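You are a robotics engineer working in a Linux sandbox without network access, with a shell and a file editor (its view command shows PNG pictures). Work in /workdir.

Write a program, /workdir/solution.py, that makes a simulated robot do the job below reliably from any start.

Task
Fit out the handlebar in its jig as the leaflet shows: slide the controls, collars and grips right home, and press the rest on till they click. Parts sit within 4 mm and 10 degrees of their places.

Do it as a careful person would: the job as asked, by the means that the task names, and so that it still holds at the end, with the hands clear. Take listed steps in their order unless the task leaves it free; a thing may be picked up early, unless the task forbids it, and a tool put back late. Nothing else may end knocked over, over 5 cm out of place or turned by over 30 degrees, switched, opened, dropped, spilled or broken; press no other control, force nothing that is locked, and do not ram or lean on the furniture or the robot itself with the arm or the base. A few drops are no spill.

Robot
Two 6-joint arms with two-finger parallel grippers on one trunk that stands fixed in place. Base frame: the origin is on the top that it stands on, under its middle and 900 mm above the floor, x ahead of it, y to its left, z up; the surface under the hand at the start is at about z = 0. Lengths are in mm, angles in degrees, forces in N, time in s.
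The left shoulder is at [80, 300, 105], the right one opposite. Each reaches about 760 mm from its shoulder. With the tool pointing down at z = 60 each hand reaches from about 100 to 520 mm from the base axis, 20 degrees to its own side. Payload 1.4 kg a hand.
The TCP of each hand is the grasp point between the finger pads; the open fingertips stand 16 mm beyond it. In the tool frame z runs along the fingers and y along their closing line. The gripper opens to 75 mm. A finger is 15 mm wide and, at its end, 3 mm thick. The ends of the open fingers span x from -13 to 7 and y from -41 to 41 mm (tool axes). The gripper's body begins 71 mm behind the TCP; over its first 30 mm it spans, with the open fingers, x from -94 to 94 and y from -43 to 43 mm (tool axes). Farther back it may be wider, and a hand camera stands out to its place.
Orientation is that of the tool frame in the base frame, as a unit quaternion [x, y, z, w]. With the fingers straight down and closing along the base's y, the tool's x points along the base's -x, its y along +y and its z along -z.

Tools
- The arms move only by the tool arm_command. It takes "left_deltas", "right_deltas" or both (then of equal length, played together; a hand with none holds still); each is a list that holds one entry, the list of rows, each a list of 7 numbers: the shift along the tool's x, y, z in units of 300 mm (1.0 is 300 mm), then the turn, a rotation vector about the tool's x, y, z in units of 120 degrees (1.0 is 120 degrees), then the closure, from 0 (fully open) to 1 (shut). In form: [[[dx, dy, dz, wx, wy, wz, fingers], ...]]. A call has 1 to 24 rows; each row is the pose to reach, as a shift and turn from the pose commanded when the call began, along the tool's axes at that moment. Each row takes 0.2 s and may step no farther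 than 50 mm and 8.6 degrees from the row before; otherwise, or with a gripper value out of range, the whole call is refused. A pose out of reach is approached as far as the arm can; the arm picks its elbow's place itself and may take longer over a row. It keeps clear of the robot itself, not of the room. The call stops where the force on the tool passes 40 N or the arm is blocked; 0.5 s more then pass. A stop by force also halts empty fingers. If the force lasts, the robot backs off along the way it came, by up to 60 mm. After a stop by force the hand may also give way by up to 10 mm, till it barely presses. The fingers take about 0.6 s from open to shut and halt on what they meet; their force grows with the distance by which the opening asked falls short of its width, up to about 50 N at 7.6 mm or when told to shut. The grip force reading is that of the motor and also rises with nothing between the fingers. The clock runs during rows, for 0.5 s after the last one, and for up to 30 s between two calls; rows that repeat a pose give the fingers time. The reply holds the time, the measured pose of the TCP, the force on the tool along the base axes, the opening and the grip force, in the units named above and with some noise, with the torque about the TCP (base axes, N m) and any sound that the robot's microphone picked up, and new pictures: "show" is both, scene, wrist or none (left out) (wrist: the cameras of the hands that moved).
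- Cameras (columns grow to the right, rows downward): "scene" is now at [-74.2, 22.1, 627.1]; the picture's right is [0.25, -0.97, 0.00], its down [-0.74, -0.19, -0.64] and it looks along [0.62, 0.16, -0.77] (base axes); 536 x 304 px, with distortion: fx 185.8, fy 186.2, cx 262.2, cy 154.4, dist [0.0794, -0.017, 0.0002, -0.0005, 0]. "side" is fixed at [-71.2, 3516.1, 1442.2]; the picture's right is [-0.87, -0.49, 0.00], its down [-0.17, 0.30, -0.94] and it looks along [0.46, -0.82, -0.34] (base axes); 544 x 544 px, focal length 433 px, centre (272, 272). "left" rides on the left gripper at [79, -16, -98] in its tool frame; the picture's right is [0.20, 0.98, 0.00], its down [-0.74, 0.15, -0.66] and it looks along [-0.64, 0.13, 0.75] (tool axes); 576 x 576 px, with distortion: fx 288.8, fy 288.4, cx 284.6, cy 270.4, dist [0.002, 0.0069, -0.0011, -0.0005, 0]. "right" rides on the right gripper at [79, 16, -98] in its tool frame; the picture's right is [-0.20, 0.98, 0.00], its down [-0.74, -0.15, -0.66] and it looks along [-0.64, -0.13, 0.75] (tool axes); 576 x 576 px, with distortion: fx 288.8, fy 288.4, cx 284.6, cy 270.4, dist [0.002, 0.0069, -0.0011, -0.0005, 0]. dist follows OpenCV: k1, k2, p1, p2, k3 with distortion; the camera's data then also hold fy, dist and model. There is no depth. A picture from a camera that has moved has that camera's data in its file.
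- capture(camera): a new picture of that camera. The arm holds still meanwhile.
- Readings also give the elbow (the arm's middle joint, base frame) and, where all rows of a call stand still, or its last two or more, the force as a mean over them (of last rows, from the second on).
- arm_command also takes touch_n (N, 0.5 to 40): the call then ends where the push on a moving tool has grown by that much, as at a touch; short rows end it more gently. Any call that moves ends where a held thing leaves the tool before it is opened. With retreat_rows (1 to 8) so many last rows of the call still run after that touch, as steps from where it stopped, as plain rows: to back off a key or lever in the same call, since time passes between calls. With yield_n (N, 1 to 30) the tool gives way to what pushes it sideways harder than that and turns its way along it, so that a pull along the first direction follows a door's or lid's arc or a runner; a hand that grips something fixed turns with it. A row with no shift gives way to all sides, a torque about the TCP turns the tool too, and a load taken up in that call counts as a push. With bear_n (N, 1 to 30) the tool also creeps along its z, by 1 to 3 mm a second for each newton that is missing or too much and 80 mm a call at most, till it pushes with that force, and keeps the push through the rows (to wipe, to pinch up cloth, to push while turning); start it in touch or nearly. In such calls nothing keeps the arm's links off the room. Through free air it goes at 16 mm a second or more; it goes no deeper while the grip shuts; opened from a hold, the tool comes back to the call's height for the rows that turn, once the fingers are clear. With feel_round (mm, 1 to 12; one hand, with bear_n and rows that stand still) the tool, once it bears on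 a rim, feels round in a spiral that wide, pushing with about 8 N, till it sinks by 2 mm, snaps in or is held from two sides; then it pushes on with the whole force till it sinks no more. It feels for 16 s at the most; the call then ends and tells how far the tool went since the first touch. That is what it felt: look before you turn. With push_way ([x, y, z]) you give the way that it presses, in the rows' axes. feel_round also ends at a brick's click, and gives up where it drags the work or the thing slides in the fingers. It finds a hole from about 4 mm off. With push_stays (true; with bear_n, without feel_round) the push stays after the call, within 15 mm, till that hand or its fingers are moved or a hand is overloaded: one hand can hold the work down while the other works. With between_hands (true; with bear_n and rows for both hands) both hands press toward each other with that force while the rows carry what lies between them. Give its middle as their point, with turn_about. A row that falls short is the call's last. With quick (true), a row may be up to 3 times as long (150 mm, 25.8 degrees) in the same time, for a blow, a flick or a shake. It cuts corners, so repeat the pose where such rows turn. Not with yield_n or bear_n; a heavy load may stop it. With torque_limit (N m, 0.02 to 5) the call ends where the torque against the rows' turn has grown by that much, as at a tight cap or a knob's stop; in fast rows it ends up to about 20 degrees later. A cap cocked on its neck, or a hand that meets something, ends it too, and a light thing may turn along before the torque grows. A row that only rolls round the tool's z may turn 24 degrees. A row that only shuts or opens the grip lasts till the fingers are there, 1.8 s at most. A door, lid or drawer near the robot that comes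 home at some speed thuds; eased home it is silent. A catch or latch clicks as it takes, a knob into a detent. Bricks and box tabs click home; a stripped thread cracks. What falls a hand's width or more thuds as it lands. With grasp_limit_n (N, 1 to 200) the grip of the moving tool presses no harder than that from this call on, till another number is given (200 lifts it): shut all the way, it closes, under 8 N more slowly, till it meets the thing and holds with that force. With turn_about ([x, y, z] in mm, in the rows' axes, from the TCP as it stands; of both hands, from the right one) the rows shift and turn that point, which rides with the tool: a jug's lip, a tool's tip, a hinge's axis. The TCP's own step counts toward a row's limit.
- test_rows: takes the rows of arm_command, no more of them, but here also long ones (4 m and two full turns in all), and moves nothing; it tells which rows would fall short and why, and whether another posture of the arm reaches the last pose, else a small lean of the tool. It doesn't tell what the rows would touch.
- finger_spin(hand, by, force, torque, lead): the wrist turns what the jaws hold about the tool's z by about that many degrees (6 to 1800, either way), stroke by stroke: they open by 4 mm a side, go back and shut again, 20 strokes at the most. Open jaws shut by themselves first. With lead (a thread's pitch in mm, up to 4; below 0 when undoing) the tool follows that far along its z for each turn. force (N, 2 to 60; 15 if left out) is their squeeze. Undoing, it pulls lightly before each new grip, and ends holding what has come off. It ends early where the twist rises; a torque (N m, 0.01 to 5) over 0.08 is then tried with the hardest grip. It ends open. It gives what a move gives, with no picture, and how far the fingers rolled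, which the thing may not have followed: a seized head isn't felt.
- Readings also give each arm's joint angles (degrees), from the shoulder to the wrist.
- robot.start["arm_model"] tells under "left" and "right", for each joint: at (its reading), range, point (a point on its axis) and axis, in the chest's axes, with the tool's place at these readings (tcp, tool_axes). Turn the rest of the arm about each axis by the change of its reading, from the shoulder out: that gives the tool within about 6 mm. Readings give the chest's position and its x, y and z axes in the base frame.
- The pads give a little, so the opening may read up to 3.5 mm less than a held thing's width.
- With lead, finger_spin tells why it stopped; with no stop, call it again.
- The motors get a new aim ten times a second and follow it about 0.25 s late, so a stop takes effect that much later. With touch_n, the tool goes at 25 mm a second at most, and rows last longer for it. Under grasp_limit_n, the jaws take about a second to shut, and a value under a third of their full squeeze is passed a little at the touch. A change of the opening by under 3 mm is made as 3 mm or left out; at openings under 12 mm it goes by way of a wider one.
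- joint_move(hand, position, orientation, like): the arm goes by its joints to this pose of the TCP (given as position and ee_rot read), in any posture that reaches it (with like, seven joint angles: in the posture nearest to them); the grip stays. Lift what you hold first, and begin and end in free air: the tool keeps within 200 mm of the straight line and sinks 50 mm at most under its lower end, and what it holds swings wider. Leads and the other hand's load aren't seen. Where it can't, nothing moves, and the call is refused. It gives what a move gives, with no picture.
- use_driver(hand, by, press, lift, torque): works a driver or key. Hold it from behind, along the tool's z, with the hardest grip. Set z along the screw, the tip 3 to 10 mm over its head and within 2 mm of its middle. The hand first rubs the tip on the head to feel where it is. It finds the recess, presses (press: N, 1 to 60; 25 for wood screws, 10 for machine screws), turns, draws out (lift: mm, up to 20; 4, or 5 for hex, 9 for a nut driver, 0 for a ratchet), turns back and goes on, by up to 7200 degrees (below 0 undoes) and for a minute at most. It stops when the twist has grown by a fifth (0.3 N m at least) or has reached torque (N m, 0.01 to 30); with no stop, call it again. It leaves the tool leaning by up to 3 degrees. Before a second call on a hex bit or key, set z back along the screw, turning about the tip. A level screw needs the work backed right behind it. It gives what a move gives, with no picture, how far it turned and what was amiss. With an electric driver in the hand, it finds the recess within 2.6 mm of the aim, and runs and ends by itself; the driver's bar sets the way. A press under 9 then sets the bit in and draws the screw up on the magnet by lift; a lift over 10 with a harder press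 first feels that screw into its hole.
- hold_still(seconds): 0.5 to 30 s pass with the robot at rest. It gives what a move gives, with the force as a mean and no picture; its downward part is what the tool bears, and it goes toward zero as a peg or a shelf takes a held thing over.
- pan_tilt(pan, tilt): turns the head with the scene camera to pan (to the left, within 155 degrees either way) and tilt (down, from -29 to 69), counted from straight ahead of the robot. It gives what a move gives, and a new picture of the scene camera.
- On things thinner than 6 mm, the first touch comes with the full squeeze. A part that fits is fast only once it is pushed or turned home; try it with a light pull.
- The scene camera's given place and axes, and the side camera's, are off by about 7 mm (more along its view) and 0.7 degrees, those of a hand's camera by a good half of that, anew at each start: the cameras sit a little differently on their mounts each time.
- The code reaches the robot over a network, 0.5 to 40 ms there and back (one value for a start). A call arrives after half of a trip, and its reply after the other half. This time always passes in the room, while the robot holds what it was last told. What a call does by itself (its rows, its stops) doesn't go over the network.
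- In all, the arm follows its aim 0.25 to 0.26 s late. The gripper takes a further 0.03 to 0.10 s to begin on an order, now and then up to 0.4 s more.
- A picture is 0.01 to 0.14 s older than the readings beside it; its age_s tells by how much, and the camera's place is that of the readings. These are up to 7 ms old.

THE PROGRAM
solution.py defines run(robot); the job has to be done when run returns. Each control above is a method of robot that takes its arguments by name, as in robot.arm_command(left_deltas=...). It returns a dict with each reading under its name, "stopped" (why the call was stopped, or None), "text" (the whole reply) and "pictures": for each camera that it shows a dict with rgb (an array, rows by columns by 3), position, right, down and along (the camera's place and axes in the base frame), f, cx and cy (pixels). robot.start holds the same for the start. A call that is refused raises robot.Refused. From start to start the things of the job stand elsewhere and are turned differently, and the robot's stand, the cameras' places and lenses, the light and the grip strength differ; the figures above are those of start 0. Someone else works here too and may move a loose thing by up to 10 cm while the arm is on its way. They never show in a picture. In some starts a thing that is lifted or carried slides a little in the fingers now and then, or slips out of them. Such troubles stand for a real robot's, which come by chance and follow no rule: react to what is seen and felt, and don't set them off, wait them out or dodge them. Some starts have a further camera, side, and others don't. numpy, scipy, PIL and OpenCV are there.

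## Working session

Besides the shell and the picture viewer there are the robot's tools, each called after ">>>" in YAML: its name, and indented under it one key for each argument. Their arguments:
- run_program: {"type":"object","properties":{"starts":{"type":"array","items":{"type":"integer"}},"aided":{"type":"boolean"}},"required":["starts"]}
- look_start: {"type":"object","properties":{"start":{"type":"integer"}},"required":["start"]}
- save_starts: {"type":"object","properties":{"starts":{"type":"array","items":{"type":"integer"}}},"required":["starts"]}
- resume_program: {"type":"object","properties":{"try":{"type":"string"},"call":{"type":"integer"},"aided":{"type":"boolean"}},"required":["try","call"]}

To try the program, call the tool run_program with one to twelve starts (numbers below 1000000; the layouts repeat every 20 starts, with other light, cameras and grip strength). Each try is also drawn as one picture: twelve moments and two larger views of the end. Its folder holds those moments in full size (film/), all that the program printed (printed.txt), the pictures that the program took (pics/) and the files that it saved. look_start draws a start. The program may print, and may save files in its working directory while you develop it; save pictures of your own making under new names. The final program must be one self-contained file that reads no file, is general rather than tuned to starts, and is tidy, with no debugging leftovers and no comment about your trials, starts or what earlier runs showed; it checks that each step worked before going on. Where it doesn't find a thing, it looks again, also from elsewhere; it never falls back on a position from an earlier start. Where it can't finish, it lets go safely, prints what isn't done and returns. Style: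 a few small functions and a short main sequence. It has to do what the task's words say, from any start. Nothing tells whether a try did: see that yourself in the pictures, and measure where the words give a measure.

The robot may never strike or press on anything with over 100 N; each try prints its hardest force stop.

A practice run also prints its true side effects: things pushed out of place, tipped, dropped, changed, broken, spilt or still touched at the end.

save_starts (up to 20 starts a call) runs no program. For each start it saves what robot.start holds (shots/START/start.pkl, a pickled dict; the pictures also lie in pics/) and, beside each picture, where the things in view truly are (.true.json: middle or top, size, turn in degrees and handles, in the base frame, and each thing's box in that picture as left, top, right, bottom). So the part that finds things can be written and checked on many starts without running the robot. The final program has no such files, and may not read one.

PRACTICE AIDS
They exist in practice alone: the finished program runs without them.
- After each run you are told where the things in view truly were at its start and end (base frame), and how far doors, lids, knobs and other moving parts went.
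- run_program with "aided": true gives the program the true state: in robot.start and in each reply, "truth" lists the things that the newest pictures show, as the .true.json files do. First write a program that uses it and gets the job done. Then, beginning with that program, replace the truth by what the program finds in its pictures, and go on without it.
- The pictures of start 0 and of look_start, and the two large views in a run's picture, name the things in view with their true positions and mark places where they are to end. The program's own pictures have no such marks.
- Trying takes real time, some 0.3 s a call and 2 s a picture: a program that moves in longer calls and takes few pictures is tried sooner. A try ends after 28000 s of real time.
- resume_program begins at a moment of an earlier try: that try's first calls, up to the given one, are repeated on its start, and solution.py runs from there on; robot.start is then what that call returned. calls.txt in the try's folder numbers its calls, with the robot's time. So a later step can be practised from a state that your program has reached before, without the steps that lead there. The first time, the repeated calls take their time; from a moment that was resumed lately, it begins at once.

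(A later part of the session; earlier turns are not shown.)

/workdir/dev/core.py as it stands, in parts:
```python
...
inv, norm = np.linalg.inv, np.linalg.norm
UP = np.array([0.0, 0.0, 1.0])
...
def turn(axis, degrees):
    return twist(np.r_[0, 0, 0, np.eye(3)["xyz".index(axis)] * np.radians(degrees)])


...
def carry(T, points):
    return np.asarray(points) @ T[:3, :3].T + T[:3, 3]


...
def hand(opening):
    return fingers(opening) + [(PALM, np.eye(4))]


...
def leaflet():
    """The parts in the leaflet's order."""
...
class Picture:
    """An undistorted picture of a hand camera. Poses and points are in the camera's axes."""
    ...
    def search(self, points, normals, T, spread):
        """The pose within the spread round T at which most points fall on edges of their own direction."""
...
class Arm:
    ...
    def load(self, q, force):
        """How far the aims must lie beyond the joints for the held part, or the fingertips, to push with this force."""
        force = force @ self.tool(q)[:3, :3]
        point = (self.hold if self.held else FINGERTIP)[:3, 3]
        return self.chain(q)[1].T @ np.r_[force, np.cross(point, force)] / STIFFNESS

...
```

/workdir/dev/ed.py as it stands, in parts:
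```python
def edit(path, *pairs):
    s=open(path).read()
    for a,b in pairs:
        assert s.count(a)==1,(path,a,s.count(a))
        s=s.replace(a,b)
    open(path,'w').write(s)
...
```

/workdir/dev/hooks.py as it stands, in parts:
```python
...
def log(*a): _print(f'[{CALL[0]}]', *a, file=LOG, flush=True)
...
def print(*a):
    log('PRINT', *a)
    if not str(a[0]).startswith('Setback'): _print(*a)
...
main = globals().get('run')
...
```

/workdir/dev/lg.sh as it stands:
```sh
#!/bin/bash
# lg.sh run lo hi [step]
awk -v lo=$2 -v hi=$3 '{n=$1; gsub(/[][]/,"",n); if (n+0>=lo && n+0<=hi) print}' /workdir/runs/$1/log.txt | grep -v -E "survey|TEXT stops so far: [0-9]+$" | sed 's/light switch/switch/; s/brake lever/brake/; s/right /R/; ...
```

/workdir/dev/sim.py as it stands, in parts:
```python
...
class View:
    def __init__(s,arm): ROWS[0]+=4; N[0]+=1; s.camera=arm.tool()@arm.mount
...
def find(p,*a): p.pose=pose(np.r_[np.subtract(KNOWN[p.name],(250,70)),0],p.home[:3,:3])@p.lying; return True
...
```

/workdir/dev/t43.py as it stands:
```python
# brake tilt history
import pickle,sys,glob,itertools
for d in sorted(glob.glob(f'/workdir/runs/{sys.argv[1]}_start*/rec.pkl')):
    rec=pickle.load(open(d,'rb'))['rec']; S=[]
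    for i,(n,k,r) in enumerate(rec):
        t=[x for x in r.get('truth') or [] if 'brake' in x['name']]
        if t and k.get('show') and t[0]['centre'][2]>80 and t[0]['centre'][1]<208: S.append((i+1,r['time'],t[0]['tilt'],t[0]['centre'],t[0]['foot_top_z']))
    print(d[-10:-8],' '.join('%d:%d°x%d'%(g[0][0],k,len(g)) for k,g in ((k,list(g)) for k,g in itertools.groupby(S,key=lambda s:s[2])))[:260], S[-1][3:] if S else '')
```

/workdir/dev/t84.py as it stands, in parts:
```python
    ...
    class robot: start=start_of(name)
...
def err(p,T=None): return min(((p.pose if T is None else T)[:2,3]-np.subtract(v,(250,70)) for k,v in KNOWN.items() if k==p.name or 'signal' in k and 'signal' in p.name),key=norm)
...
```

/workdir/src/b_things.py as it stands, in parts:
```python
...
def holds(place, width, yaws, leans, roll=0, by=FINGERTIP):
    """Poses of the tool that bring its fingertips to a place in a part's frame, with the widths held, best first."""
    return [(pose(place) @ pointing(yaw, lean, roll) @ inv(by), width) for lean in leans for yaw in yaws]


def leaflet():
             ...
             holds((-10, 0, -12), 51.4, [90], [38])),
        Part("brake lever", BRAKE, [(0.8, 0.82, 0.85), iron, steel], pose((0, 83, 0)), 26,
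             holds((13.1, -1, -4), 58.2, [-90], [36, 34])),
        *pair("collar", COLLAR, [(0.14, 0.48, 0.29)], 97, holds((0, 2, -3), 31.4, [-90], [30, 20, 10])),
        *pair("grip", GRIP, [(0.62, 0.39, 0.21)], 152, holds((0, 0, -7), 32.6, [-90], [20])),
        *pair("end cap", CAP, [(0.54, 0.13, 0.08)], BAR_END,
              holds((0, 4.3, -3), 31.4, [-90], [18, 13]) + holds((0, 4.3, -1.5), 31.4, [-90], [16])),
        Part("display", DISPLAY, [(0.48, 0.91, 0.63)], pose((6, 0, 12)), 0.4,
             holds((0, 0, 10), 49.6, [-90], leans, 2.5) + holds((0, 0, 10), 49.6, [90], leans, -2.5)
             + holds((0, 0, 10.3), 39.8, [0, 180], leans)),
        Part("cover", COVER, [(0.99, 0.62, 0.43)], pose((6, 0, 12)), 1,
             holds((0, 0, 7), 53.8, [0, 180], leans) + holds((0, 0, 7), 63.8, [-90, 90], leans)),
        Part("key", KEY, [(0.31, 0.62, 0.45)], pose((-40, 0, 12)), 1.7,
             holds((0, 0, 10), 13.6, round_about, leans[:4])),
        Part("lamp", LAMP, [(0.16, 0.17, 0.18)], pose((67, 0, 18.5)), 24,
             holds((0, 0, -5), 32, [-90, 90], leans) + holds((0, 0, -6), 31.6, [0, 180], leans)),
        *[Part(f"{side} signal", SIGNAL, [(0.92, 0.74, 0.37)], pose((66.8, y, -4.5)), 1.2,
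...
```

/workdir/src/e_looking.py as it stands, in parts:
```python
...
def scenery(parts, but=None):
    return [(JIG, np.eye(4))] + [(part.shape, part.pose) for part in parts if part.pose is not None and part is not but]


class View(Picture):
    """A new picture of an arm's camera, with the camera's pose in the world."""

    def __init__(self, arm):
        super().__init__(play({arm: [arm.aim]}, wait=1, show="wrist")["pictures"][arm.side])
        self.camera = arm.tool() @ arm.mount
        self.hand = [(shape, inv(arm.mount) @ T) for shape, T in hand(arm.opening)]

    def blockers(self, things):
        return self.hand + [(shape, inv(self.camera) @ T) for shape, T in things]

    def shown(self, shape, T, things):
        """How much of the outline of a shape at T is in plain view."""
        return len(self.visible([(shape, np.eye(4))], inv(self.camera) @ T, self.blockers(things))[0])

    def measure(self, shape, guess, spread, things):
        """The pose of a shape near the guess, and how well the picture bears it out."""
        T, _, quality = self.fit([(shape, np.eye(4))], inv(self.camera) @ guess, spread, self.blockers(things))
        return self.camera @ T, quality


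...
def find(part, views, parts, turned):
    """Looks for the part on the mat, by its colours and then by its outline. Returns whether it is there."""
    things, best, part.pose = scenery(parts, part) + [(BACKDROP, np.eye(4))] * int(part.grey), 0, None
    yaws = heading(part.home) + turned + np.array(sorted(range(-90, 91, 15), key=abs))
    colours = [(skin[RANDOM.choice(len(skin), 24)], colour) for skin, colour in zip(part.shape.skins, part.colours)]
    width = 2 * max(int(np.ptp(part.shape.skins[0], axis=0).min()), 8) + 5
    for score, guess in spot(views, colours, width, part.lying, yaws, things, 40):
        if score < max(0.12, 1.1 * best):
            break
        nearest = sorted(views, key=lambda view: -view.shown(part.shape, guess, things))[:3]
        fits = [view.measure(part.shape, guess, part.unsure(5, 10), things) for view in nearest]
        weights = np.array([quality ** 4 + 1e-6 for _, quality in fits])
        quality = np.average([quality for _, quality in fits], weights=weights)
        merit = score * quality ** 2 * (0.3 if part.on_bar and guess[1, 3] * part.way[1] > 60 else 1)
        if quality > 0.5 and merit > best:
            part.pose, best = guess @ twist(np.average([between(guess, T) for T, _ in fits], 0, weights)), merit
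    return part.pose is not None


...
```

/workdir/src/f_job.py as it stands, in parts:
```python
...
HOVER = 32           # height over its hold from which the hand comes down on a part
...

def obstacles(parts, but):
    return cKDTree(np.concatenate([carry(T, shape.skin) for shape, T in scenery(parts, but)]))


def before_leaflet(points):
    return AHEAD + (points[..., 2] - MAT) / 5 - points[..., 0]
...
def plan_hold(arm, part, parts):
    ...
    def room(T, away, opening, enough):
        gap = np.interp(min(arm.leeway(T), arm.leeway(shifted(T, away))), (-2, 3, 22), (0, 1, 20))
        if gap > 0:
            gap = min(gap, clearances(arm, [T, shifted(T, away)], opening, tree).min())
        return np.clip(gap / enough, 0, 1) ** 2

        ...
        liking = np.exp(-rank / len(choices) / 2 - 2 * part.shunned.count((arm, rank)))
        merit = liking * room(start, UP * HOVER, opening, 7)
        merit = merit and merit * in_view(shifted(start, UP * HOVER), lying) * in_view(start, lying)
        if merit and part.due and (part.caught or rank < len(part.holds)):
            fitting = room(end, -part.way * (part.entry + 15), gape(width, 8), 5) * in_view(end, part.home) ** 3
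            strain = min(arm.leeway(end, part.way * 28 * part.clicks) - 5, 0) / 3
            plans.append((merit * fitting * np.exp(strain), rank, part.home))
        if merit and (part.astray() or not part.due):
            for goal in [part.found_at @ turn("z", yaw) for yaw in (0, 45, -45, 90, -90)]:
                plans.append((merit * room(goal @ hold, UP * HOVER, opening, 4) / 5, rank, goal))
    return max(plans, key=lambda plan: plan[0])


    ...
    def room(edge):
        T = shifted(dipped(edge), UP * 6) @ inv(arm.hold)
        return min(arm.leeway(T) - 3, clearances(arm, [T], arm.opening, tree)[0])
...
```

```bash
cd /workdir && cat > dev/t99.py <<'E'
# slip-outs: "held thing left the tool" with the fingers shut on a part
import sys,glob,re,pickle,os
for d in sorted(glob.glob('/workdir/runs/0*_start*')):
    if not os.path.exists(d+'/rec.pkl') or not os.path.exists(d+'/log.txt'): continue
    try: rec=pickle.load(open(d+'/rec.pkl','rb'))['rec']
    except Exception: continue
    ev=[(0,'')]; pl=[(0,'')]
    for l in open(d+'/log.txt'):
        m=re.match(r'\[(\d+)\] PLAN (.*?) (left|right) t',l)
        if m: pl.append((int(m[1]),m[2]))
        m=re.match(r'\[(\d+)\] >> (\w+)',l)
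        if m: ev.append((int(m[1]),m[2]))
    for i,(n,k,r) in enumerate(rec):
        if 'left the tool' in (r.get('stopped') or '') and 'grasp_limit_n' not in k:
            s='left' if 'left hand' in r['stopped'] else 'right'
            print(d[-12:],i+1,[p for p in pl if p[0]<=i][-1],[p for p in ev if p[0]<=i][-1],r['stopped'][11:18],'p',[round(x) for x in r[s+'_position']],'op',r[s+'_opening'],rec[i-1][2][s+'_opening'],r.get('heard'))
E
python dev/t99.py | cut -c1-180; ls runs | sed 's/_start.*//' | uniq -c | tr '\n' ' '
```

```text
/017_start32 223 (215, 'right grip') (215, 'pick') row 2 ( p [383, -257, 35] op 29.8 48.5 None
/017_start32 266 (256, 'left grip') (256, 'pick') row 2 ( p [383, 358, 34] op 29.6 48.5 None
/017_start34 213 (206, 'right grip') (206, 'pick') row 1 ( p [382, -258, 36] op 29.7 48.4 None
/017_start34 256 (248, 'left grip') (248, 'pick') row 2 ( p [383, 362, 36] op 29.9 48.4 None
/017_start39 211 (203, 'right grip') (203, 'pick') row 3 ( p [383, -253, 36] op 30.4 48.6 None
/017_start39 212 (203, 'right grip') (203, 'pick') ght han p [383, -253, 36] op 30.0 30.4 None
/017_start39 221 (215, 'right grip') (215, 'pick') row 1 ( p [384, -253, 38] op 29.3 48.3 None
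/017_start39 230 (225, 'right grip') (225, 'pick') row 2 ( p [384, -253, 36] op 29.6 48.3 None
/017_start39 244 (234, 'right grip') (234, 'pick') row 2 ( p [383, -254, 38] op 29.6 48.6 None
/017_start39 288 (276, 'left grip') (276, 'pick') row 2 ( p [384, 357, 31] op 29.6 48.6 None
/017_start39 302 (292, 'left grip') (292, 'pick') row 2 ( p [384, 359, 35] op 29.3 48.6 None
/017_start39 313 (306, 'left grip') (306, 'pick') row 2 ( p [384, 358, 34] op 29.3 48.3 None
/017_start39 323 (317, 'left grip') (317, 'pick') row 2 ( p [384, 358, 34] op 29.6 48.3 None
/017_start40 202 (196, 'right grip') (196, 'pick') row 2 ( p [381, -259, 34] op 30.1 48.5 None
/017_start40 245 (237, 'left grip') (237, 'pick') row 2 ( p [378, 366, 34] op 30.1 48.5 None
/017_start44 228 (222, 'left grip') (222, 'pick') row 2 ( p [383, 358, 34] op 29.6 48.5 None
/017_start45 201 (196, 'right grip') (196, 'pick') row 2 ( p [385, -255, 37] op 30.0 48.5 None
/017_start45 210 (205, 'right grip') (205, 'pick') row 3 ( p [385, -255, 36] op 30.0 49.0 None
/017_start47 127 (118, 'brake lever') (118, 'pick') row 5 ( p [269, 313, 139] op 0.0 58.8 None
/017_start48 208 (200, 'right grip') (200, 'pick') row 2 ( p [384, -256, 38] op 30.1 48.4 None
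/017_start48 252 (240, 'left grip') (240, 'pick') row 2 ( p [384, 359, 31] op 29.4 48.4 None
/017_start48 266 (256, 'left grip') (256, 'pick') row 2 ( p [384, 358, 37] op 29.8 48.4 None
/017_start49 254 (244, 'right grip') (244, 'pick') row 2 ( p [385, -254, 39] op 30.0 48.4 None
/017_start49 294 (286, 'left grip') (286, 'pick') row 2 ( p [382, 362, 35] op 29.7 48.4 None
/017_start50 224 (214, 'right grip') (214, 'pick') row 2 ( p [385, -254, 37] op 29.4 48.4 None
/017_start50 234 (228, 'right grip') (228, 'pick') row 2 ( p [384, -254, 39] op 29.7 48.4 None
/017_start51 206 (197, 'right grip') (197, 'pick') row 2 ( p [384, -257, 35] op 29.9 48.4 None
/019_start59 170 (157, 'key') (157, 'pick') row 5 ( p [351, -161, 176] op 0.0 13.0 None
/022_start74 145 (134, 'brake lever') (134, 'pick') row 7 ( p [310, 294, 78] op 0.0 59.0 None
/023_start88 343 (334, 'display') (334, 'pick') row 8 ( p [380, 164, 66] op 0.0 48.7 None
025_start100 78 (67, 'bell') (67, 'pick') row 9 ( p [375, 217, 104] op 0.0 36.9 None
025_start108 358 (350, 'left grip') (350, 'pick') row 5 ( p [384, 357, 54] op 30.1 30.4 None
027_start100 338 (329, 'left end cap') (329, 'pick') row 6 ( p [245, 315, 106] op 0.0 30.7 None
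027_start100 700 (364, 'left end cap') (696, 'recover') row 6 ( p [246, 320, 105] op 0.0 30.4 None
      1 002       1 003       1 004       2 005       1 006       3 007       2 008       2 009       4 010      12 011      12 012      12 013      12 014       3 015      12 017      12 019      12 020      12 022      12 023       3 024      12 025       1 026      12 027 
```

```bash
cd /workdir && export OMP_NUM_THREADS=1 OPENBLAS_NUM_THREADS=1 && python dev/t43.py 027 | cut -c1-200; python - <<'E'
import pickle
for run,c,key in (('017_start47',127,'brake'),('019_start59',170,'key'),('022_start74',145,'brake'),('023_start88',343,'speed display'),('025_start100',78,'bell'),('027_start100',338,'cap'),('027_start100',700,'cap')):
    rec=pickle.load(open(f'/workdir/runs/{run}/rec.pkl','rb'))['rec']
    for i in range(c,min(c+30,len(rec))):
        t=[t for t in rec[i][2].get('truth') or [] if key in t['name'] and (key!='cap' or t['centre'][1]>100)]
        if t: print(run,i+1,t[0]['name'],t[0]['centre'],t[0]['size'],t[0]['yaw'],t[0]['tilt'],rec[c-1][2].get('heard'),'lift at',[ (j+1) for j in range(c-8,c) if 'grasp_limit_n' in rec[j][1]]); break
    else: print(run,'no truth')
E
```

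```text
00 177:1°x1 182:10°x214 ([268.0, 199.0, 87.0], [60.0, 113.0])
09 177:2°x1 182:9°x30 260:10°x111 ([268.0, 201.0, 86.0], [60.0, 113.0])
12 200:1°x1 205:8°x9 227:9°x18 278:10°x100 ([267.0, 201.0, 86.0], [60.0, 113.0])
13  
14 226:1°x1 231:9°x35 320:10°x98 ([268.0, 201.0, 86.0], [60.0, 113.0])
15 170:1°x1 175:9°x23 235:10°x104 ([268.0, 201.0, 86.0], [60.0, 113.0])
16 166:1°x1 171:8°x19 220:9°x2 224:10°x1 226:9°x5 243:10°x17 285:8°x1 290:9°x12 326:10°x100 ([267.0, 201.0, 86.0], [60.0, 113.0])
17 254:2°x1 259:10°x141 ([268.0, 201.0, 86.0], [60.0, 113.0])
18 169:2°x1 174:9°x32 257:10°x97 ([268.0, 201.0, 86.0], [60.0, 113.0])
19 194:2°x1 199:9°x25 261:10°x104 ([268.0, 201.0, 86.0], [60.0, 113.0])
20 179:2°x1 184:9°x32 266:10°x107 ([268.0, 201.0, 86.0], [60.0, 113.0])
86 222:1°x1 227:10°x20 277:9°x4 292:10°x94 ([267.0, 201.0, 86.0], [60.0, 113.0])
017_start47 128 hand brake lever [320.0, 334.0, 42.0] [113.0, 69.0, 42.0] -74.0 35 None lift at []
019_start59 171 power key [375.0, -170.0, 20.0] [14.0, 14.0, 15.0] -68.0 0 None lift at [167]
022_start74 146 hand brake lever [317.0, 335.0, 40.0] [113.0, 69.0, 42.0] -92.0 35 None lift at [144]
023_start88 344 speed display [379.0, 159.0, 19.0] [40.0, 50.0, 14.0] -88.0 0 None lift at [342]
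025_start100 79 brass bell [374.0, 213.0, 42.0] [38.0, 46.0, 61.0] -90.0 1 None lift at [77]
027_start100 339 bar end cap [253.0, 321.0, 25.0] [32.0, 32.0, 14.0] 86.0 152 None lift at [335]
027_start100 701 bar end cap [241.0, 291.0, 24.0] [32.0, 32.0, 14.0] 147.0 156 None lift at []
```

```bash
cd /workdir && python - <<'E'
import pickle,glob,time
for run in ('027','024','023'):
  L=[]
  for d in glob.glob(f'/workdir/runs/{run}_start*'):
    rec=pickle.load(open(d+'/rec.pkl','rb'))['rec']; L.append((rec[0][2]['wall'][0],rec[-1][2]['wall'][1],d[-8:],len(rec),sum(r['wall'][1]-r['wall'][0] for n,k,r in rec),sum(r['wall'][1]-r['wall'][0] for n,k,r in rec if k.get('show'))))
  t0=min(L)[0]
  print(run,' | '.join(f'{(a-t0)/60:.0f}-{(b-t0)/60:.0f} n{n} sim{w/60:.0f} pic{p/60:.0f}' for a,b,d,n,w,p in sorted(L)))
E
```

```text
027 0-49 n643 sim45 pic9 | 0-79 n747 sim74 pic15 | 0-47 n606 sim42 pic8 | 0-46 n609 sim39 pic8 | 0-53 n702 sim46 pic9 | 1-47 n639 sim41 pic8 | 1-51 n681 sim45 pic8 | 1-45 n574 sim40 pic8 | 1-48 n609 sim41 pic8 | 1-45 n615 sim40 pic8 | 1-46 n583 sim40 pic7 | 1-28 n366 sim18 pic4
024 0-7 n65 sim4 pic1 | 0-7 n63 sim4 pic1 | 0-9 n81 sim5 pic1
023 0-46 n564 sim41 pic7 | 0-49 n621 sim44 pic8 | 0-45 n605 sim41 pic7 | 0-43 n554 sim38 pic7 | 0-54 n662 sim49 pic8 | 0-45 n560 sim39 pic7 | 0-40 n545 sim35 pic7 | 0-48 n615 sim43 pic8 | 1-49 n590 sim43 pic8 | 1-45 n577 sim40 pic8 | 1-48 n599 sim43 pic8 | 1-48 n587 sim42 pic8
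```

```bash
cd /workdir && W=165 dev/lg.sh 027_start109 358 440 | grep -v "TEXT joint F" | head -48
```

```text
[358] >> pick
[358] PLAN display Lt 730.6 lean 25 [-87, -90] 49.6 merit 0.81 
[360] seen display q 85 rel [121. 86.7 -94. 0.2 -0.1 0. ] tcp [-0.1 9.7 58.7] f [0.1 1.1 1. ] op 61.8 d [1. 1.3 0.2] -90 t 0
[363] seen display q 63 rel [122. 87.6 -94.6 0.3 -0.1 -0.1] tcp [1. 5.5 27.5] f [-0.8 -0.1 1.6] op 61.8 d [0.1 0.4 0.7] -90 t 0
[365] seen display q 64 rel [122. 87.9 -94.6 0.3 -0.2 0.3] tcp [0.5 5.7 26.4] f [-1.1 -0.5 0.5] op 61.8 d [0. 0.1 0.7] -90 t 0
[367] seen display q 64 rel [122.2 87.7 -94.2 0.4 -0.1 0.3] tcp [-0.8 6.4 24.2] f [-0.6 -0.7 -1.3] op 61.8 d [-0.2 0.4 0.3] -90 t 0
[370] held display q j57 j58 66 70 rel [122. 87.3 -65.8 0.3 0.5 0.2] tcp [-0.7 6.1 24.1] f [-0.7 -0.3 -2.7] op 49.4 d [-1. 0.8 2. ] -90 t 0
[372] held display q j61 j60 67 66 rel [2.5 0.1 26.1 0.6 -0.9 0.1] tcp [-0.6 6.1 24. ] f [3.3 -1.7 1.2] op 49.4 d [-0.4 1. 0. ] -90 t 1
[372] >> insert
[374] held display q j57 j55 65 65 rel [-2.3 -2.1 14.7 -4.3 3.7 -0.1] tcp [-0.6 6.1 24. ] f [2.1 -1.8 1.1] op 49.4 d [-0.1 0.6 -0.5] -90 t 6
[379] held display q j52 j57 66 66 rel [0.3 -1.2 -0.4 -2. 0.7 0.3] tcp [-0.6 4.9 24.6] f [-2.4 -1.4 0.1] op 49.3 d [0.7 1. 1.5] -90 t 1
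[379] TRY display | 0 1 1 0.0 2.0 -0.0 -0.7 | [0. 0.] d [0.7 1. 1.5] -90 t 1 z 11.6
[379] >> press
[388] PRINT Setback: the display does not click.
[388] >> recover
[390] held display q j53 j52 64 63 rel [0. -1. -0.3 -1.9 0.6 0.2] tcp [-0.6 4.9 24.5] f [0.7 -0.2 0.7] op 49.3 d [-0.1 0.8 1.4] -90 t 0
[393] held display q j63 j63 68 69 rel [0.2 1.4 27.5 1.3 -1.1 -0.6] tcp [-0.5 6.1 23.8] f [0.9 1.2 1.3] op 49.3 d [-0. 0.8 -0.4] -90 t 1
[393] >> insert
[395] held display q j57 j61 71 71 rel [-3.3 0.7 14.7 4.5 3.2 -0.5] tcp [-0.5 6.1 23.9] f [-1.8 1. -2.8] op 49.3 d [-0.1 0.8 0.5] -90 t 5
[397] held display q j58 j58 74 73 rel [-2.1 0.8 15.3 4.3 3.4 -0.2] tcp [-0.5 6. 23.9] f [1. 0. 0.6] op 49.3 d [0.7 0.7 -0.1] -90 t 5
[399] held display q j56 j56 70 70 rel [-3. 2.4 14.2 4.5 3.7 -0.2] tcp [-0.5 5.8 23.8] f [-0.2 0. -1.2] op 49.3 d [0.5 0.1 0. ] -90 t 5
[404] held display q j53 j54 62 63 rel [0.3 -1.2 0.5 -0.6 0.2 0.4] tcp [-0.5 5.7 23.8] f [-1.5 0. 1.8] op 49.3 d [0.7 1.1 1.7] -90 t 1
[404] TRY display | 0 1 2 0.0 1.5 -0.1 -0.0 | [0. 0.] d [0.7 1.1 1.7] -90 t 1 z 12.5
[404] >> press
[414] held display q j53 j54 62 63 rel [0.3 -0.9 0.2 -2.2 0.3 0.4] tcp [-0.4 4.7 24.3] f [-1.2 0.6 0.1] op 49.3 d [0.7 0.6 2. ] -90 t 1
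[414] TRY display | 0 1 2 0.0 1.4 -0.1 -0.5 | [0. 0.] d [0.7 0.6 2. ] -90 t 1 z 12.2
[414] >> let_go
[419] seen display q j62 j63 79 rel [0.4 0.5 1.7 -1. 0.1 0.1] tcp [-2.8 11.3 59.9] f [-1. -0.7 -1.8] op 59.3 d [-0.4 -0.6 -0.6] -90 t 0
[419] PRINT Setback: the display is not home.
[419] >> recover
[422] >> back_up
[422] PLAN display Lt 856.7 lean 12 [0, 0] 0 merit 1.16 
[424] seen display q j66 82 rel [0.1 -0.1 1.9 -0.5 0.7 -0.2] tcp [1.6 0.3 69. ] f [-0.6 0.6 1.1] op 0.0 d [-0.2 0. -0.8] -90 t 0
[426] seen display q j63 j63 85 rel [0.1 0. 1.8 -0.9 0.9 -0.2] tcp [2.5 -1.8 34.5] f [1.8 -1.7 1.1] op 0.0 d [-0.2 -0.1 -0.6] -90 t 0
[428] seen display q j61 j62 84 rel [0.1 0. 1.8 -0.8 0.9 -0.1] tcp [2.3 -0.2 34.5] f [1.1 -3. 1.2] op 0.0 d [-0.2 -0.1 -0.6] -90 t 0
[429] >> press
[434] TEXT arm_c heard: snap F [1.3, -1.1, 27.0] [0.0, 0.8, 0.4]
[436] >> let_go
```

```bash
cd /workdir && W=165 dev/lg.sh 027_start116 375 470 | grep -v "TEXT joint F" | head -52;  W=165 dev/lg.sh 027_start116 288 294 | grep -v "TEXT joint F"; W=165 dev/lg.sh 027_start118 380 392 | grep -v "TEXT joint F"
```

```text
[376] seen Lend cap q j68 85 rel [-0.1 -0.1 0.2 -1.1 -0.1 0.1] tcp [1.2 9.3 51.1] f [-2.1 -0.9 -2.6] op 41.6 d [1.1 0.1 -0.2] 177 t 90
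[377] >> pick
[377] PLAN display Lt 755.3 lean 25 [-90, -90] 49.6 merit 0.81 
[379] seen display q 76 rel [120.6 85.3 -95.2 0.2 0.1 -0.1] tcp [0.6 8.2 58.6] f [0.2 -0.1 1. ] op 61.9 d [1.4 2.8 1.3] -90 t 0
[382] seen display q 67 rel [122.5 86.3 -94.7 0.6 0.2 0. ] tcp [-2.6 6. 23.2] f [0.2 -0.6 1.1] op 61.9 d [-0.5 1.8 0.9] -90 t 0
[384] seen display q 68 rel [121.6 85. -94.9 0.8 0.2 -0.5] tcp [-1. 6.1 23.3] f [-3.4 0.9 -1.1] op 61.9 d [0.3 3.1 1.1] -90 t 0
[387] held display q j49 j62 65 64 rel [120. 84.2 -68. 0.5 1.1 -0.7] tcp [-0.5 6.9 23.4] f [-0.6 0.4 -2.2] op 49.3 d [0.9 4.9 3.1] -90 t 1
[389] held display q j67 58 60 rel [3.6 2.3 25.6 1. -0.8 1.1] tcp [-0.4 6.7 23.3] f [3.4 -0.8 1.1] op 49.3 d [0.4 1.8 0.5] -89 t 1
[389] >> insert
[391] held display q j57 j57 64 70 rel [-4.5 -3.3 14.2 -5.6 4.1 -0.5] tcp [-0.4 6.2 23. ] f [1.7 -2.7 2. ] op 49.3 d [-0. 1.6 -0. ] -90 t 6
[393] held display q j61 j62 59 66 rel [-2.6 -2. 13.8 -3.4 3.6 0.3] tcp [-0.5 6.2 23.2] f [0.4 -0.3 -1.5] op 49.3 d [0.1 1.6 0.4] -90 t 5
[398] held display q j58 j58 69 71 rel [0.5 -1.6 -0.3 -2. 0.2 -0.2] tcp [-0.4 5. 24. ] f [-0.5 0.2 1.4] op 49.3 d [0.5 1.3 2.5] -90 t 1
[398] TRY display | 0 1 1 0.0 2.2 -0.2 -0.5 | [0. 0.] d [0.5 1.3 2.5] -90 t 1 z 11.7
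[398] >> press
[407] PRINT Setback: the display does not click.
[407] >> recover
[409] held display q j58 j58 69 70 rel [0.3 -1.9 0.3 -3.8 0.5 -0.5] tcp [-0.4 4.6 23.4] f [0.1 0.1 0.5] op 49.3 d [-0.3 1.5 1.9] -90 t 0
[412] held display q j65 59 58 rel [0.3 1.2 25.3 2.6 0.3 -0.3] tcp [-0.5 5.7 22.9] f [-2.2 2.2 -1.6] op 49.3 d [-0.3 1.1 -0.2] -90 t 4
[412] >> insert
[414] held display q j66 65 63 rel [-3.8 0.8 14.3 4.4 3.2 -0.8] tcp [-0.4 5.7 22.9] f [-4. 2.5 -2.7] op 49.3 d [0.4 1.8 0.8] -90 t 6
[416] held display q j64 j64 72 67 rel [-2.8 2.7 14. 6.3 3. 0.3] tcp [-0.4 6.2 23.2] f [-0.7 -1.2 -0.5] op 49.3 d [-0.6 1.1 1.2] -89 t 6
[418] held display q j63 j64 66 65 rel [-3.2 3.5 14.5 4.7 3.5 0.8] tcp [-0.3 6.2 23.2] f [-0.8 0.3 -0.6] op 49.3 d [-0.2 1.1 0.7] -89 t 5
[420] held display q j64 j65 63 62 rel [-1.7 2. 14.7 4.3 3.3 0.2] tcp [-0.3 6.3 23.2] f [0.5 -1. 0.3] op 49.3 d [0.3 1.5 0.5] -89 t 5
[426] held display q j60 j60 64 53 rel [12.2 -5.1 4.7 -1.5 -2.2 -0.3] tcp [-0.3 6.1 23.1] f [-0.8 -0.5 1.4] op 49.3 d [0.1 1.9 0.5] -90 t 3
[426] TRY display | 0 0 2 0.0 4.5 -11.1 6.4 | [0. 0.] d [0.1 1.9 0.5] -90 t 3 z 16.7
[426] >> insert
[428] held display q j64 j64 66 63 rel [4.1 4.2 13.9 4.2 -3.9 -0.1] tcp [-0.3 6.1 23.1] f [-1.7 3.3 -2.1] op 49.3 d [-0.6 1.3 1.3] -89 t 5
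[430] held display q j65 66 67 rel [3.3 2.7 14.6 4.7 -3.3 0. ] tcp [-0.3 6.2 23.2] f [-0.1 -0.2 -0.7] op 49.3 d [0.1 1.9 0.6] -89 t 5
[435] held display q j58 j59 72 73 rel [-0.2 -1.2 0.2 -2.5 -0.3 0.4] tcp [-0.3 4.9 23.9] f [2.4 -0.2 1.1] op 49.3 d [-0.7 0.9 2. ] -90 t 1
[435] TRY display | 0 1 3 0.0 1.6 0.4 -0.4 | [0. 0.] d [-0.7 0.9 2. ] -90 t 1 z 12.2
[435] >> press
[445] held display q j56 j57 72 71 rel [-0.4 -2. 0.7 -4.5 0.2 0. ] tcp [-0.3 4.6 23.3] f [0.6 -0.4 -1.3] op 49.3 d [0.3 1.4 1.5] -90 t 1
[445] TRY display | 0 1 3 0.0 2.0 0.7 0.4 | [0. 0.] d [0.3 1.4 1.5] -90 t 1 z 12.7
[445] >> let_go
[450] seen display q j66 74 rel [-0.2 0. 1.1 -0.7 0.1 0.6] tcp [-1.6 9.6 60.9] f [-1.5 0.7 -2.2] op 59.1 d [0.2 -0.1 0. ] -89 t 0
[450] PRINT Setback: the display is not home.
[450] >> recover
[453] >> back_up
[453] PLAN display Lt 912.8 lean 18 [1, 0] 0 merit 0.99 
[455] seen display q j69 86 rel [0.2 0.1 1.4 -0.2 -0. 0.7] tcp [1.4 -1.4 71.4] f [1.3 -1.5 1. ] op 0.0 d [-0.2 -0.1 -0.3] -89 t 0
[458] seen display q j61 j62 84 rel [0.4 0. 1.2 -0.2 0. 0.6] tcp [-0.1 0.6 35.5] f [2. -1.8 1.8] op 0.0 d [-0.4 -0. -0.1] -89 t 0
[459] >> press
[464] TEXT arm_c heard: snap F [1.9, -1.3, 26.9] [-0.1, -0.7, 0.4]
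[466] >> let_go
[290] seen Lgrip q j62 j62 96 rel [0.1 -0.2 -0.6 0.2 0.2 0.1] tcp [0.3 8.3 46.4] f [-2.3 -0.5 -2.7] op 42.3 d [-0.1 0.2 -0.4] 179 t 90
[290] >> pick
[290] PLAN Rend cap right t 594.5 lean 18 [23, 90] 31.4 merit 1.50 
[291] TEXT arm_c Rhand out of reach, approached as far as the arm can: row 4 (row 4: the arm would meet the robot's body; short by 6.0 mm and F [-1.4, -1.1, -2.4] [1
[293] UNSEEN Rend cap q 28 rel [-29.7 -124.3 -65.4 0. 0. -67.5] tcp [-15.8 10.6 72.3] f [0.3 -0.2 0.2] op 47.2 d [19.5 12.4 -0.6] 2 t 90
[293] SETBACK in reach_for the Rend cap is not where it was
[293] SETBACK in pick the Rend cap is not where it was
[293] PRINT Setback: the Rend cap is not where it was.
[293] >> recover
[380] seen display q j63 j64 76 rel [-0.1 -0.1 -0.1 0.8 0.5 0. ] tcp [-3.4 13.5 62.6] f [-0.7 -0.9 -0.8] op 60.1 d [0. 0.2 0.3] -90 t 0
[381] >> pick
[381] PLAN cover Rt 774.5 lean 20 [0, 0] 53.8 merit 0.69 
[383] seen cover q 97 rel [53.8 -347.1 -92.9 -0.3 -0.7 0.1] tcp [-5.9 -0.6 53. ] f [-0.7 -1.5 1.2] op 65.5 d [-1.8 1. -0.3] -90 t 0
[385] seen cover q 92 rel [53.1 -347.4 -93. -0.5 -0.7 0.1] tcp [-3.6 0.1 20.9] f [0.6 0. 1.9] op 65.5 d [-1. 1.4 -0.2] -90 t 0
[388] held cover q 92 92 rel [53.2 -348.7 -63.9 -0.7 -0.3 -0.4] tcp [-3.8 0.1 21.1] f [0. 0.6 -2.7] op 53.4 d [-2.2 2.6 -1.4] -90 t 1
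[390] PRINT Setback: the hand met something on its way.
[390] >> recover
[392] held cover q j72 88 88 rel [8.3 0.1 42.1 1.6 -0.6 -0.8] tcp [-3.8 0.1 21. ] f [0.1 0. -0.4] op 53.4 d [-1.2 0.1 0.6] -90 t 2
```

```bash
cd /workdir && export OMP_NUM_THREADS=1 OPENBLAS_NUM_THREADS=1 && cat > dev/t100.py <<'E'
# vertical presses: forces per call
import pickle,sys,glob,re,numpy as np
name=sys.argv[1]
for run in sys.argv[2:]:
  for d in sorted(glob.glob(f'/workdir/runs/{run}_start*')):
    rec=pickle.load(open(d+'/rec.pkl','rb'))['rec']; part=''; tcp=''
    for l in open(d+'/log.txt'):
        m=re.match(r'\[(\d+)\] PLAN (.*) (left|right) t \S+ lean (\d+)',l)
        if m: part,side,lean=m[2],m[3],m[4]
        m=re.match(r'\[(\d+)\] (held|seen) .*tcp \[(.*?)\]',l)
        if m: tcp=' '.join(m[3].split())
        m=re.match(r'\[(\d+)\] >> press',l)
        if m and name in part:
            c=int(m[1]); s=[]
            for i in range(c,min(c+18,len(rec))):
                n,k,r=rec[i]
                if k.get('show') or 'grasp_limit_n' in k: break
                if n!='arm_command': continue
                st=re.search(r'row (\d+) \((\w)\w+ hand\): (.*?);',r['text'])
                s.append('%.0f'%(r[side+'_force'][2])+'*'*str(r.get('heard')).count('snap')+('[%s/%d %s]'%(st[1],len(k[side+'_deltas'][0]),'blk' if 'blocked' in st[3] else st[3][:8]) if st else ''))
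            print(d[-11:-8],d[-3:],side[0],lean,tcp,'|',' '.join(s[:-2]))
E
python dev/t100.py display 027 023 022 | cut -c1-160
```

```text
27_ 109 l 25 -0.6 4.9 24.6 | 9 14 19 22 28 32 37
27_ 109 l 25 -0.5 5.7 23.8 | 8 15 20 23 29 33 38
27_ 109 l 12 2.3 -0.2 34.5 | 10 16 20 23 27*
27_ 112 l 25 -0.7 5.1 25.4 | 10 12 16*
27_ 114 l 25 -0.3 5.9 25.5 | 10 14 20*
27_ 115 l 25 -0.4 3.5 25. | 9 14 18*
27_ 116 l 25 -0.4 5. 24. | 11 14 20 23 29 32 37
27_ 116 l 25 -0.3 4.9 23.9 | 9 14 20 22 29 32 36
27_ 116 l 18 -0.1 0.6 35.5 | 11 14 19 23 27*
27_ 117 l 25 -0.6 7.3 24.8 | 8 14 19 21*
27_ 118 l 25 -0.7 6.6 25.9 | 10 14 20 22 28*
27_ 119 l 25 -0.2 4.2 25. | 10 14 18 22 29*
27_ 120 l 25 -0.5 5.4 25.7 | 9 13 19*
027 t86 l 25 -0.6 5.4 27. | 9 14 18 22 28*
023 t84 l 25 0.2 4.4 27.5 | 7 15 20 21 27*
023 t85 l 25 0.1 5.2 26.8 | 10 14 18*
023 t87 l 25 0.2 3.8 25.7 | 7 13 18 22*
023 t88 l 25 0. 7.3 25.2 | 8 14 18 23*
023 t89 l 25 0.1 6.1 25.9 | 10 14 20 22 29*
023 t90 l 25 0.5 5.8 26.7 | 9 14 18*
023 t91 l 25 0.1 4.6 27. | 10 15 20 22*
023 t92 l 25 0.1 3.1 25.6 | 9 14 20*
023 t93 l 25 0.1 6.2 26.4 | 8 14 19 22*
023 t94 l 25 0.2 3. 26.4 | 8 14 19 21*
023 t95 l 25 0.3 5.1 26.3 | 9 13 19 23 28*
022 t72 l 25 0.1 5.8 26.1 | 12 16 19 22 30*
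022 t73 l 25 0. 6.5 26.3 | 9 15 20 21 28*
022 t75 l 25 0.2 4.3 27.2 | 9 12 19*
022 t76 l 25 -0. 5.1 25.9 | 8 12 17 21*
022 t77 l 25 0. 5.5 26.8 | 10 14 20*
022 t78 l 25 0.1 5.9 26.4 | 9 14 19*
022 t79 l 25 0.4 5. 25.5 | 10 14 20 24*
022 t80 l 25 0.3 4.8 24.5 | 10 13 18*
022 t81 l 25 0.1 4.6 26.8 | 9 12 18 21*
022 t82 l 25 0.2 7.1 25.2 | 8 13 20*
```

```bash
cd /workdir && export OMP_NUM_THREADS=1 OPENBLAS_NUM_THREADS=1 && python - <<'E'
exec(open('/workdir/dev/ed.py').read())
edit('/workdir/src/b_things.py',
('holds((0, 0, 10), 49.6, [-90], leans, 2.5) + holds((0, 0, 10), 49.6, [90], leans, -2.5)','holds((0, 0, 10.7), 49.6, [-90], leans, 2.5) + holds((0, 0, 10.7), 49.6, [90], leans, -2.5)'))
edit('/workdir/src/f_job.py',
('''            for goal in [part.found_at @ turn("z", yaw) for yaw in (0, 45, -45, 90, -90)]:
                plans.append((merit * room(goal @ hold, UP * HOVER, opening, 4) / 5, rank, goal))
''','''            for yaw in (0, 45, -45, 90, -90):
                goal = part.found_at @ turn("z", yaw)
                plans.append((merit * room(goal @ hold, UP * HOVER, opening, 4) / (5 + abs(yaw) / 3), rank, goal))
'''),
('''def obstacles(parts, but):
    return cKDTree(np.concatenate([carry(T, shape.skin) for shape, T in scenery(parts, but)]))


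''',''))
edit('/workdir/src/e_looking.py',
('''class View(Picture):''','''def obstacles(parts, but):
    return cKDTree(np.concatenate([carry(T, shape.skin) for shape, T in scenery(parts, but)]))


class View(Picture):'''),
('''    width = 2 * max(int(np.ptp(part.shape.skins[0], axis=0).min()), 8) + 5
''','''    width, others = 2 * max(int(np.ptp(part.shape.skins[0], axis=0).min()), 8) + 5, obstacles(parts, part)
'''),
('''            break
        nearest =''','''            break
        if others.query(carry(guess, part.shape.skin.mean(0)))[0] < 6:
            continue
        nearest ='''))
E
cat > dev/full.py <<'E'
def experiment(robot):
    main(robot)
    r = robot.capture(camera='scene')
    for t in r.get('truth') or []:
        if any(k in t['name'] for k in ('brake', 'board', 'jig', 'leaflet')): log('FINAL', t['name'], t['centre'], t['size'], t['yaw'], t['tilt'])
    log('FINAL tilts', [(t['name'].split()[-1], t['tilt']) for t in r.get('truth') or [] if t['centre'][2] > 80 and abs(t['centre'][0] - 270) < 70])
E
./mk.sh full; ls dev/t4[0-9].py dev/t5*.py | tr '\n' ' '; grep -l "find(" dev/t*.py | tr '\n' ' '; grep -n "capture" dev/sim.py | head -3
```

```text
dev/t40.py dev/t41.py dev/t42.py dev/t43.py dev/t44.py dev/t45.py dev/t46.py dev/t47.py dev/t48.py dev/t49.py dev/t5.py dev/t50.py dev/t51.py dev/t52.py dev/t53.py dev/t54.py dev/t55.py dev/t56.py dev/t57.py dev/t58.py dev/t59.py dev/t18.py dev/t33.py dev/t84.py dev/t86.py 
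```

```bash
cd /workdir && cat dev/t86.py | head -40; head -12 dev/t84.py
```

```text
# rank and margins of true candidates in cached surveys: t86.py half(0/1) "patch code" names...
import sys; half,patch,names=int(sys.argv[1]),sys.argv[2],sys.argv[3:]; sys.argv=['x']; exec(open('/workdir/dev/t84.py').read().split("if __name__=='__main__' and")[0])
def load(f):
    views=[]
    for shot,cam,mount in pickle.load(open(f,'rb')):
        v=View.__new__(View); Picture.__init__(v,shot); v.camera=cam; v.hand=[(s,inv(mount)@T) for s,T in hand(75)]; views.append(v)
    return views
def known(parts):
    for p in parts: p.pose=pose(np.r_[np.subtract(KNOWN[p.name],(250,70)),0],p.home[:3,:3])@p.lying
N=40; FIT=True
exec(patch); _spot=spot
if names:
  for f in sorted(glob.glob('/tmp/views/*.pkl'))[half::2]:
    views=load(f); line=f[-15:-12]+'_'+f[-6:-4]
    for name in names:
        parts=leaflet(); known(parts); p=next(p for p in parts if name in p.name); got=[]
        order=sorted(parts,key=lambda p:np.ptp(p.colours[0])<0.1)
        for o in order[order.index(p):]: o.pose=None
        def spot(views,colours,width,lying,yaws,things,count):
            got.extend([things,_spot(views,colours,width,lying,yaws,things,N)]); return []
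        find(p,views,parts,0); things,out=got; T=[];F=[]
        for k,(score,guess) in enumerate(out):
            nearest=sorted(views,key=lambda view:-view.shown(p.shape,guess,things))[:3]
            fits=[v.measure(p.shape,guess,p.unsure(5,10),things) for v in nearest]; qs=np.array([q for _,q in fits]); q=np.average(qs,weights=qs**4+1e-6)
            P=guess@twist(np.average([between(guess,X) for X,_ in fits],0,qs**4+1e-6)); dy=abs((heading(P)-heading(p.home)+180)%360-180)
            if norm(err(p,P))<7 and (p.round or dy<15): T.append((score*q*q,k,score,q))
            else: F.append((score*q*q,k,score,q,*err(p,P),dy))
        t=max(T,key=lambda t:t[0],default=(0,99,0,0)); b=max(F,key=lambda t:t[0],default=(0,99,0,0,0,0,0))
        line+=' | %s %d %.2f %.2f vs %.2f %.2f %.0f %.0f %.0f'%(name,min([x[1] for x in T if x[3]>.55],default=99),*t[2:],*b[2:])
    print(line,flush=True)
# offline replay of a recorded survey; prints candidates:  t84.py run seed names...
import sys,time,pickle,glob,json; args=sys.argv[1:]; sys.argv=['x']; exec(open('/workdir/dev/rp.py').read().split("if __name__")[0]); np.set_printoptions(precision=1)
exec('KNOWN'+open('/workdir/dev/hooks.py').read().split('\nKNOWN')[1].split('\nmain')[0])
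def start_of(name):
    n=int(name.split('start')[1]); st=dict(pickle.load(open(f'/workdir/shots/{n%20}/start.pkl','rb'))); d=f'/workdir/runs/{name}/pics/000_'
    st['pictures']={}
    for s in ('left','right'):
        j=json.load(open(d+s+'.json')); j['rgb']=cv2.imread(d+s+'.png')[...,::-1].copy(); st['pictures'][s]=j
    return st
def replay(name,seed):
    global play,RANDOM
    RANDOM=np.random.default_rng(seed); R=Run(name)
```

```bash
cd /workdir && export OMP_NUM_THREADS=1 OPENBLAS_NUM_THREADS=1 && timeout 500 python dev/sim.py full 0 2>&1 | tail -5; python - <<'E'
import sys; sys.argv=['x']
exec(open('/workdir/dev/t84.py').read().split("if __name__=='__main__' and")[0])
import glob
f=sorted(glob.glob('/tmp/views/*.pkl'))[:2]
for n in f:
    views=[]
    for shot,cam,mount in pickle.load(open(n,'rb')):
        v=View.__new__(View); Picture.__init__(v,shot); v.camera=cam; v.hand=[(s,inv(mount)@T) for s,T in hand(75)]; views.append(v)
    parts=leaflet()
    for p in sorted(parts,key=lambda p:p.grey): find(p,views,parts,0)
    print(n,[None if p.pose is None else int(norm(err(p,p.pose))) for p in parts])
E
awk 'length>120' src/*.py
```

```text
  File "/workdir/dev/sim.py", line 34, in <module>
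    t0=time.time(); experiment(R); print('sim s',ROWS[0]*0.2,'calls',N[0],'cpu',time.time()-t0)
                    ~~~~~~~~~~^^^
  File "<string>", line 3, in experiment
AttributeError: type object 'R' has no attribute 'capture'
/tmp/views/019_start52.pkl [1, 1, 1, 0, 1, 1, 1, 0, 2, 1, 2, 1, 2, 2, 1, 3]
/tmp/views/019_start53.pkl [1, 1, 1, 0, 1, 0, 3, 0, 2, 1, 2, 1, 2, 3, 2, 2]
```

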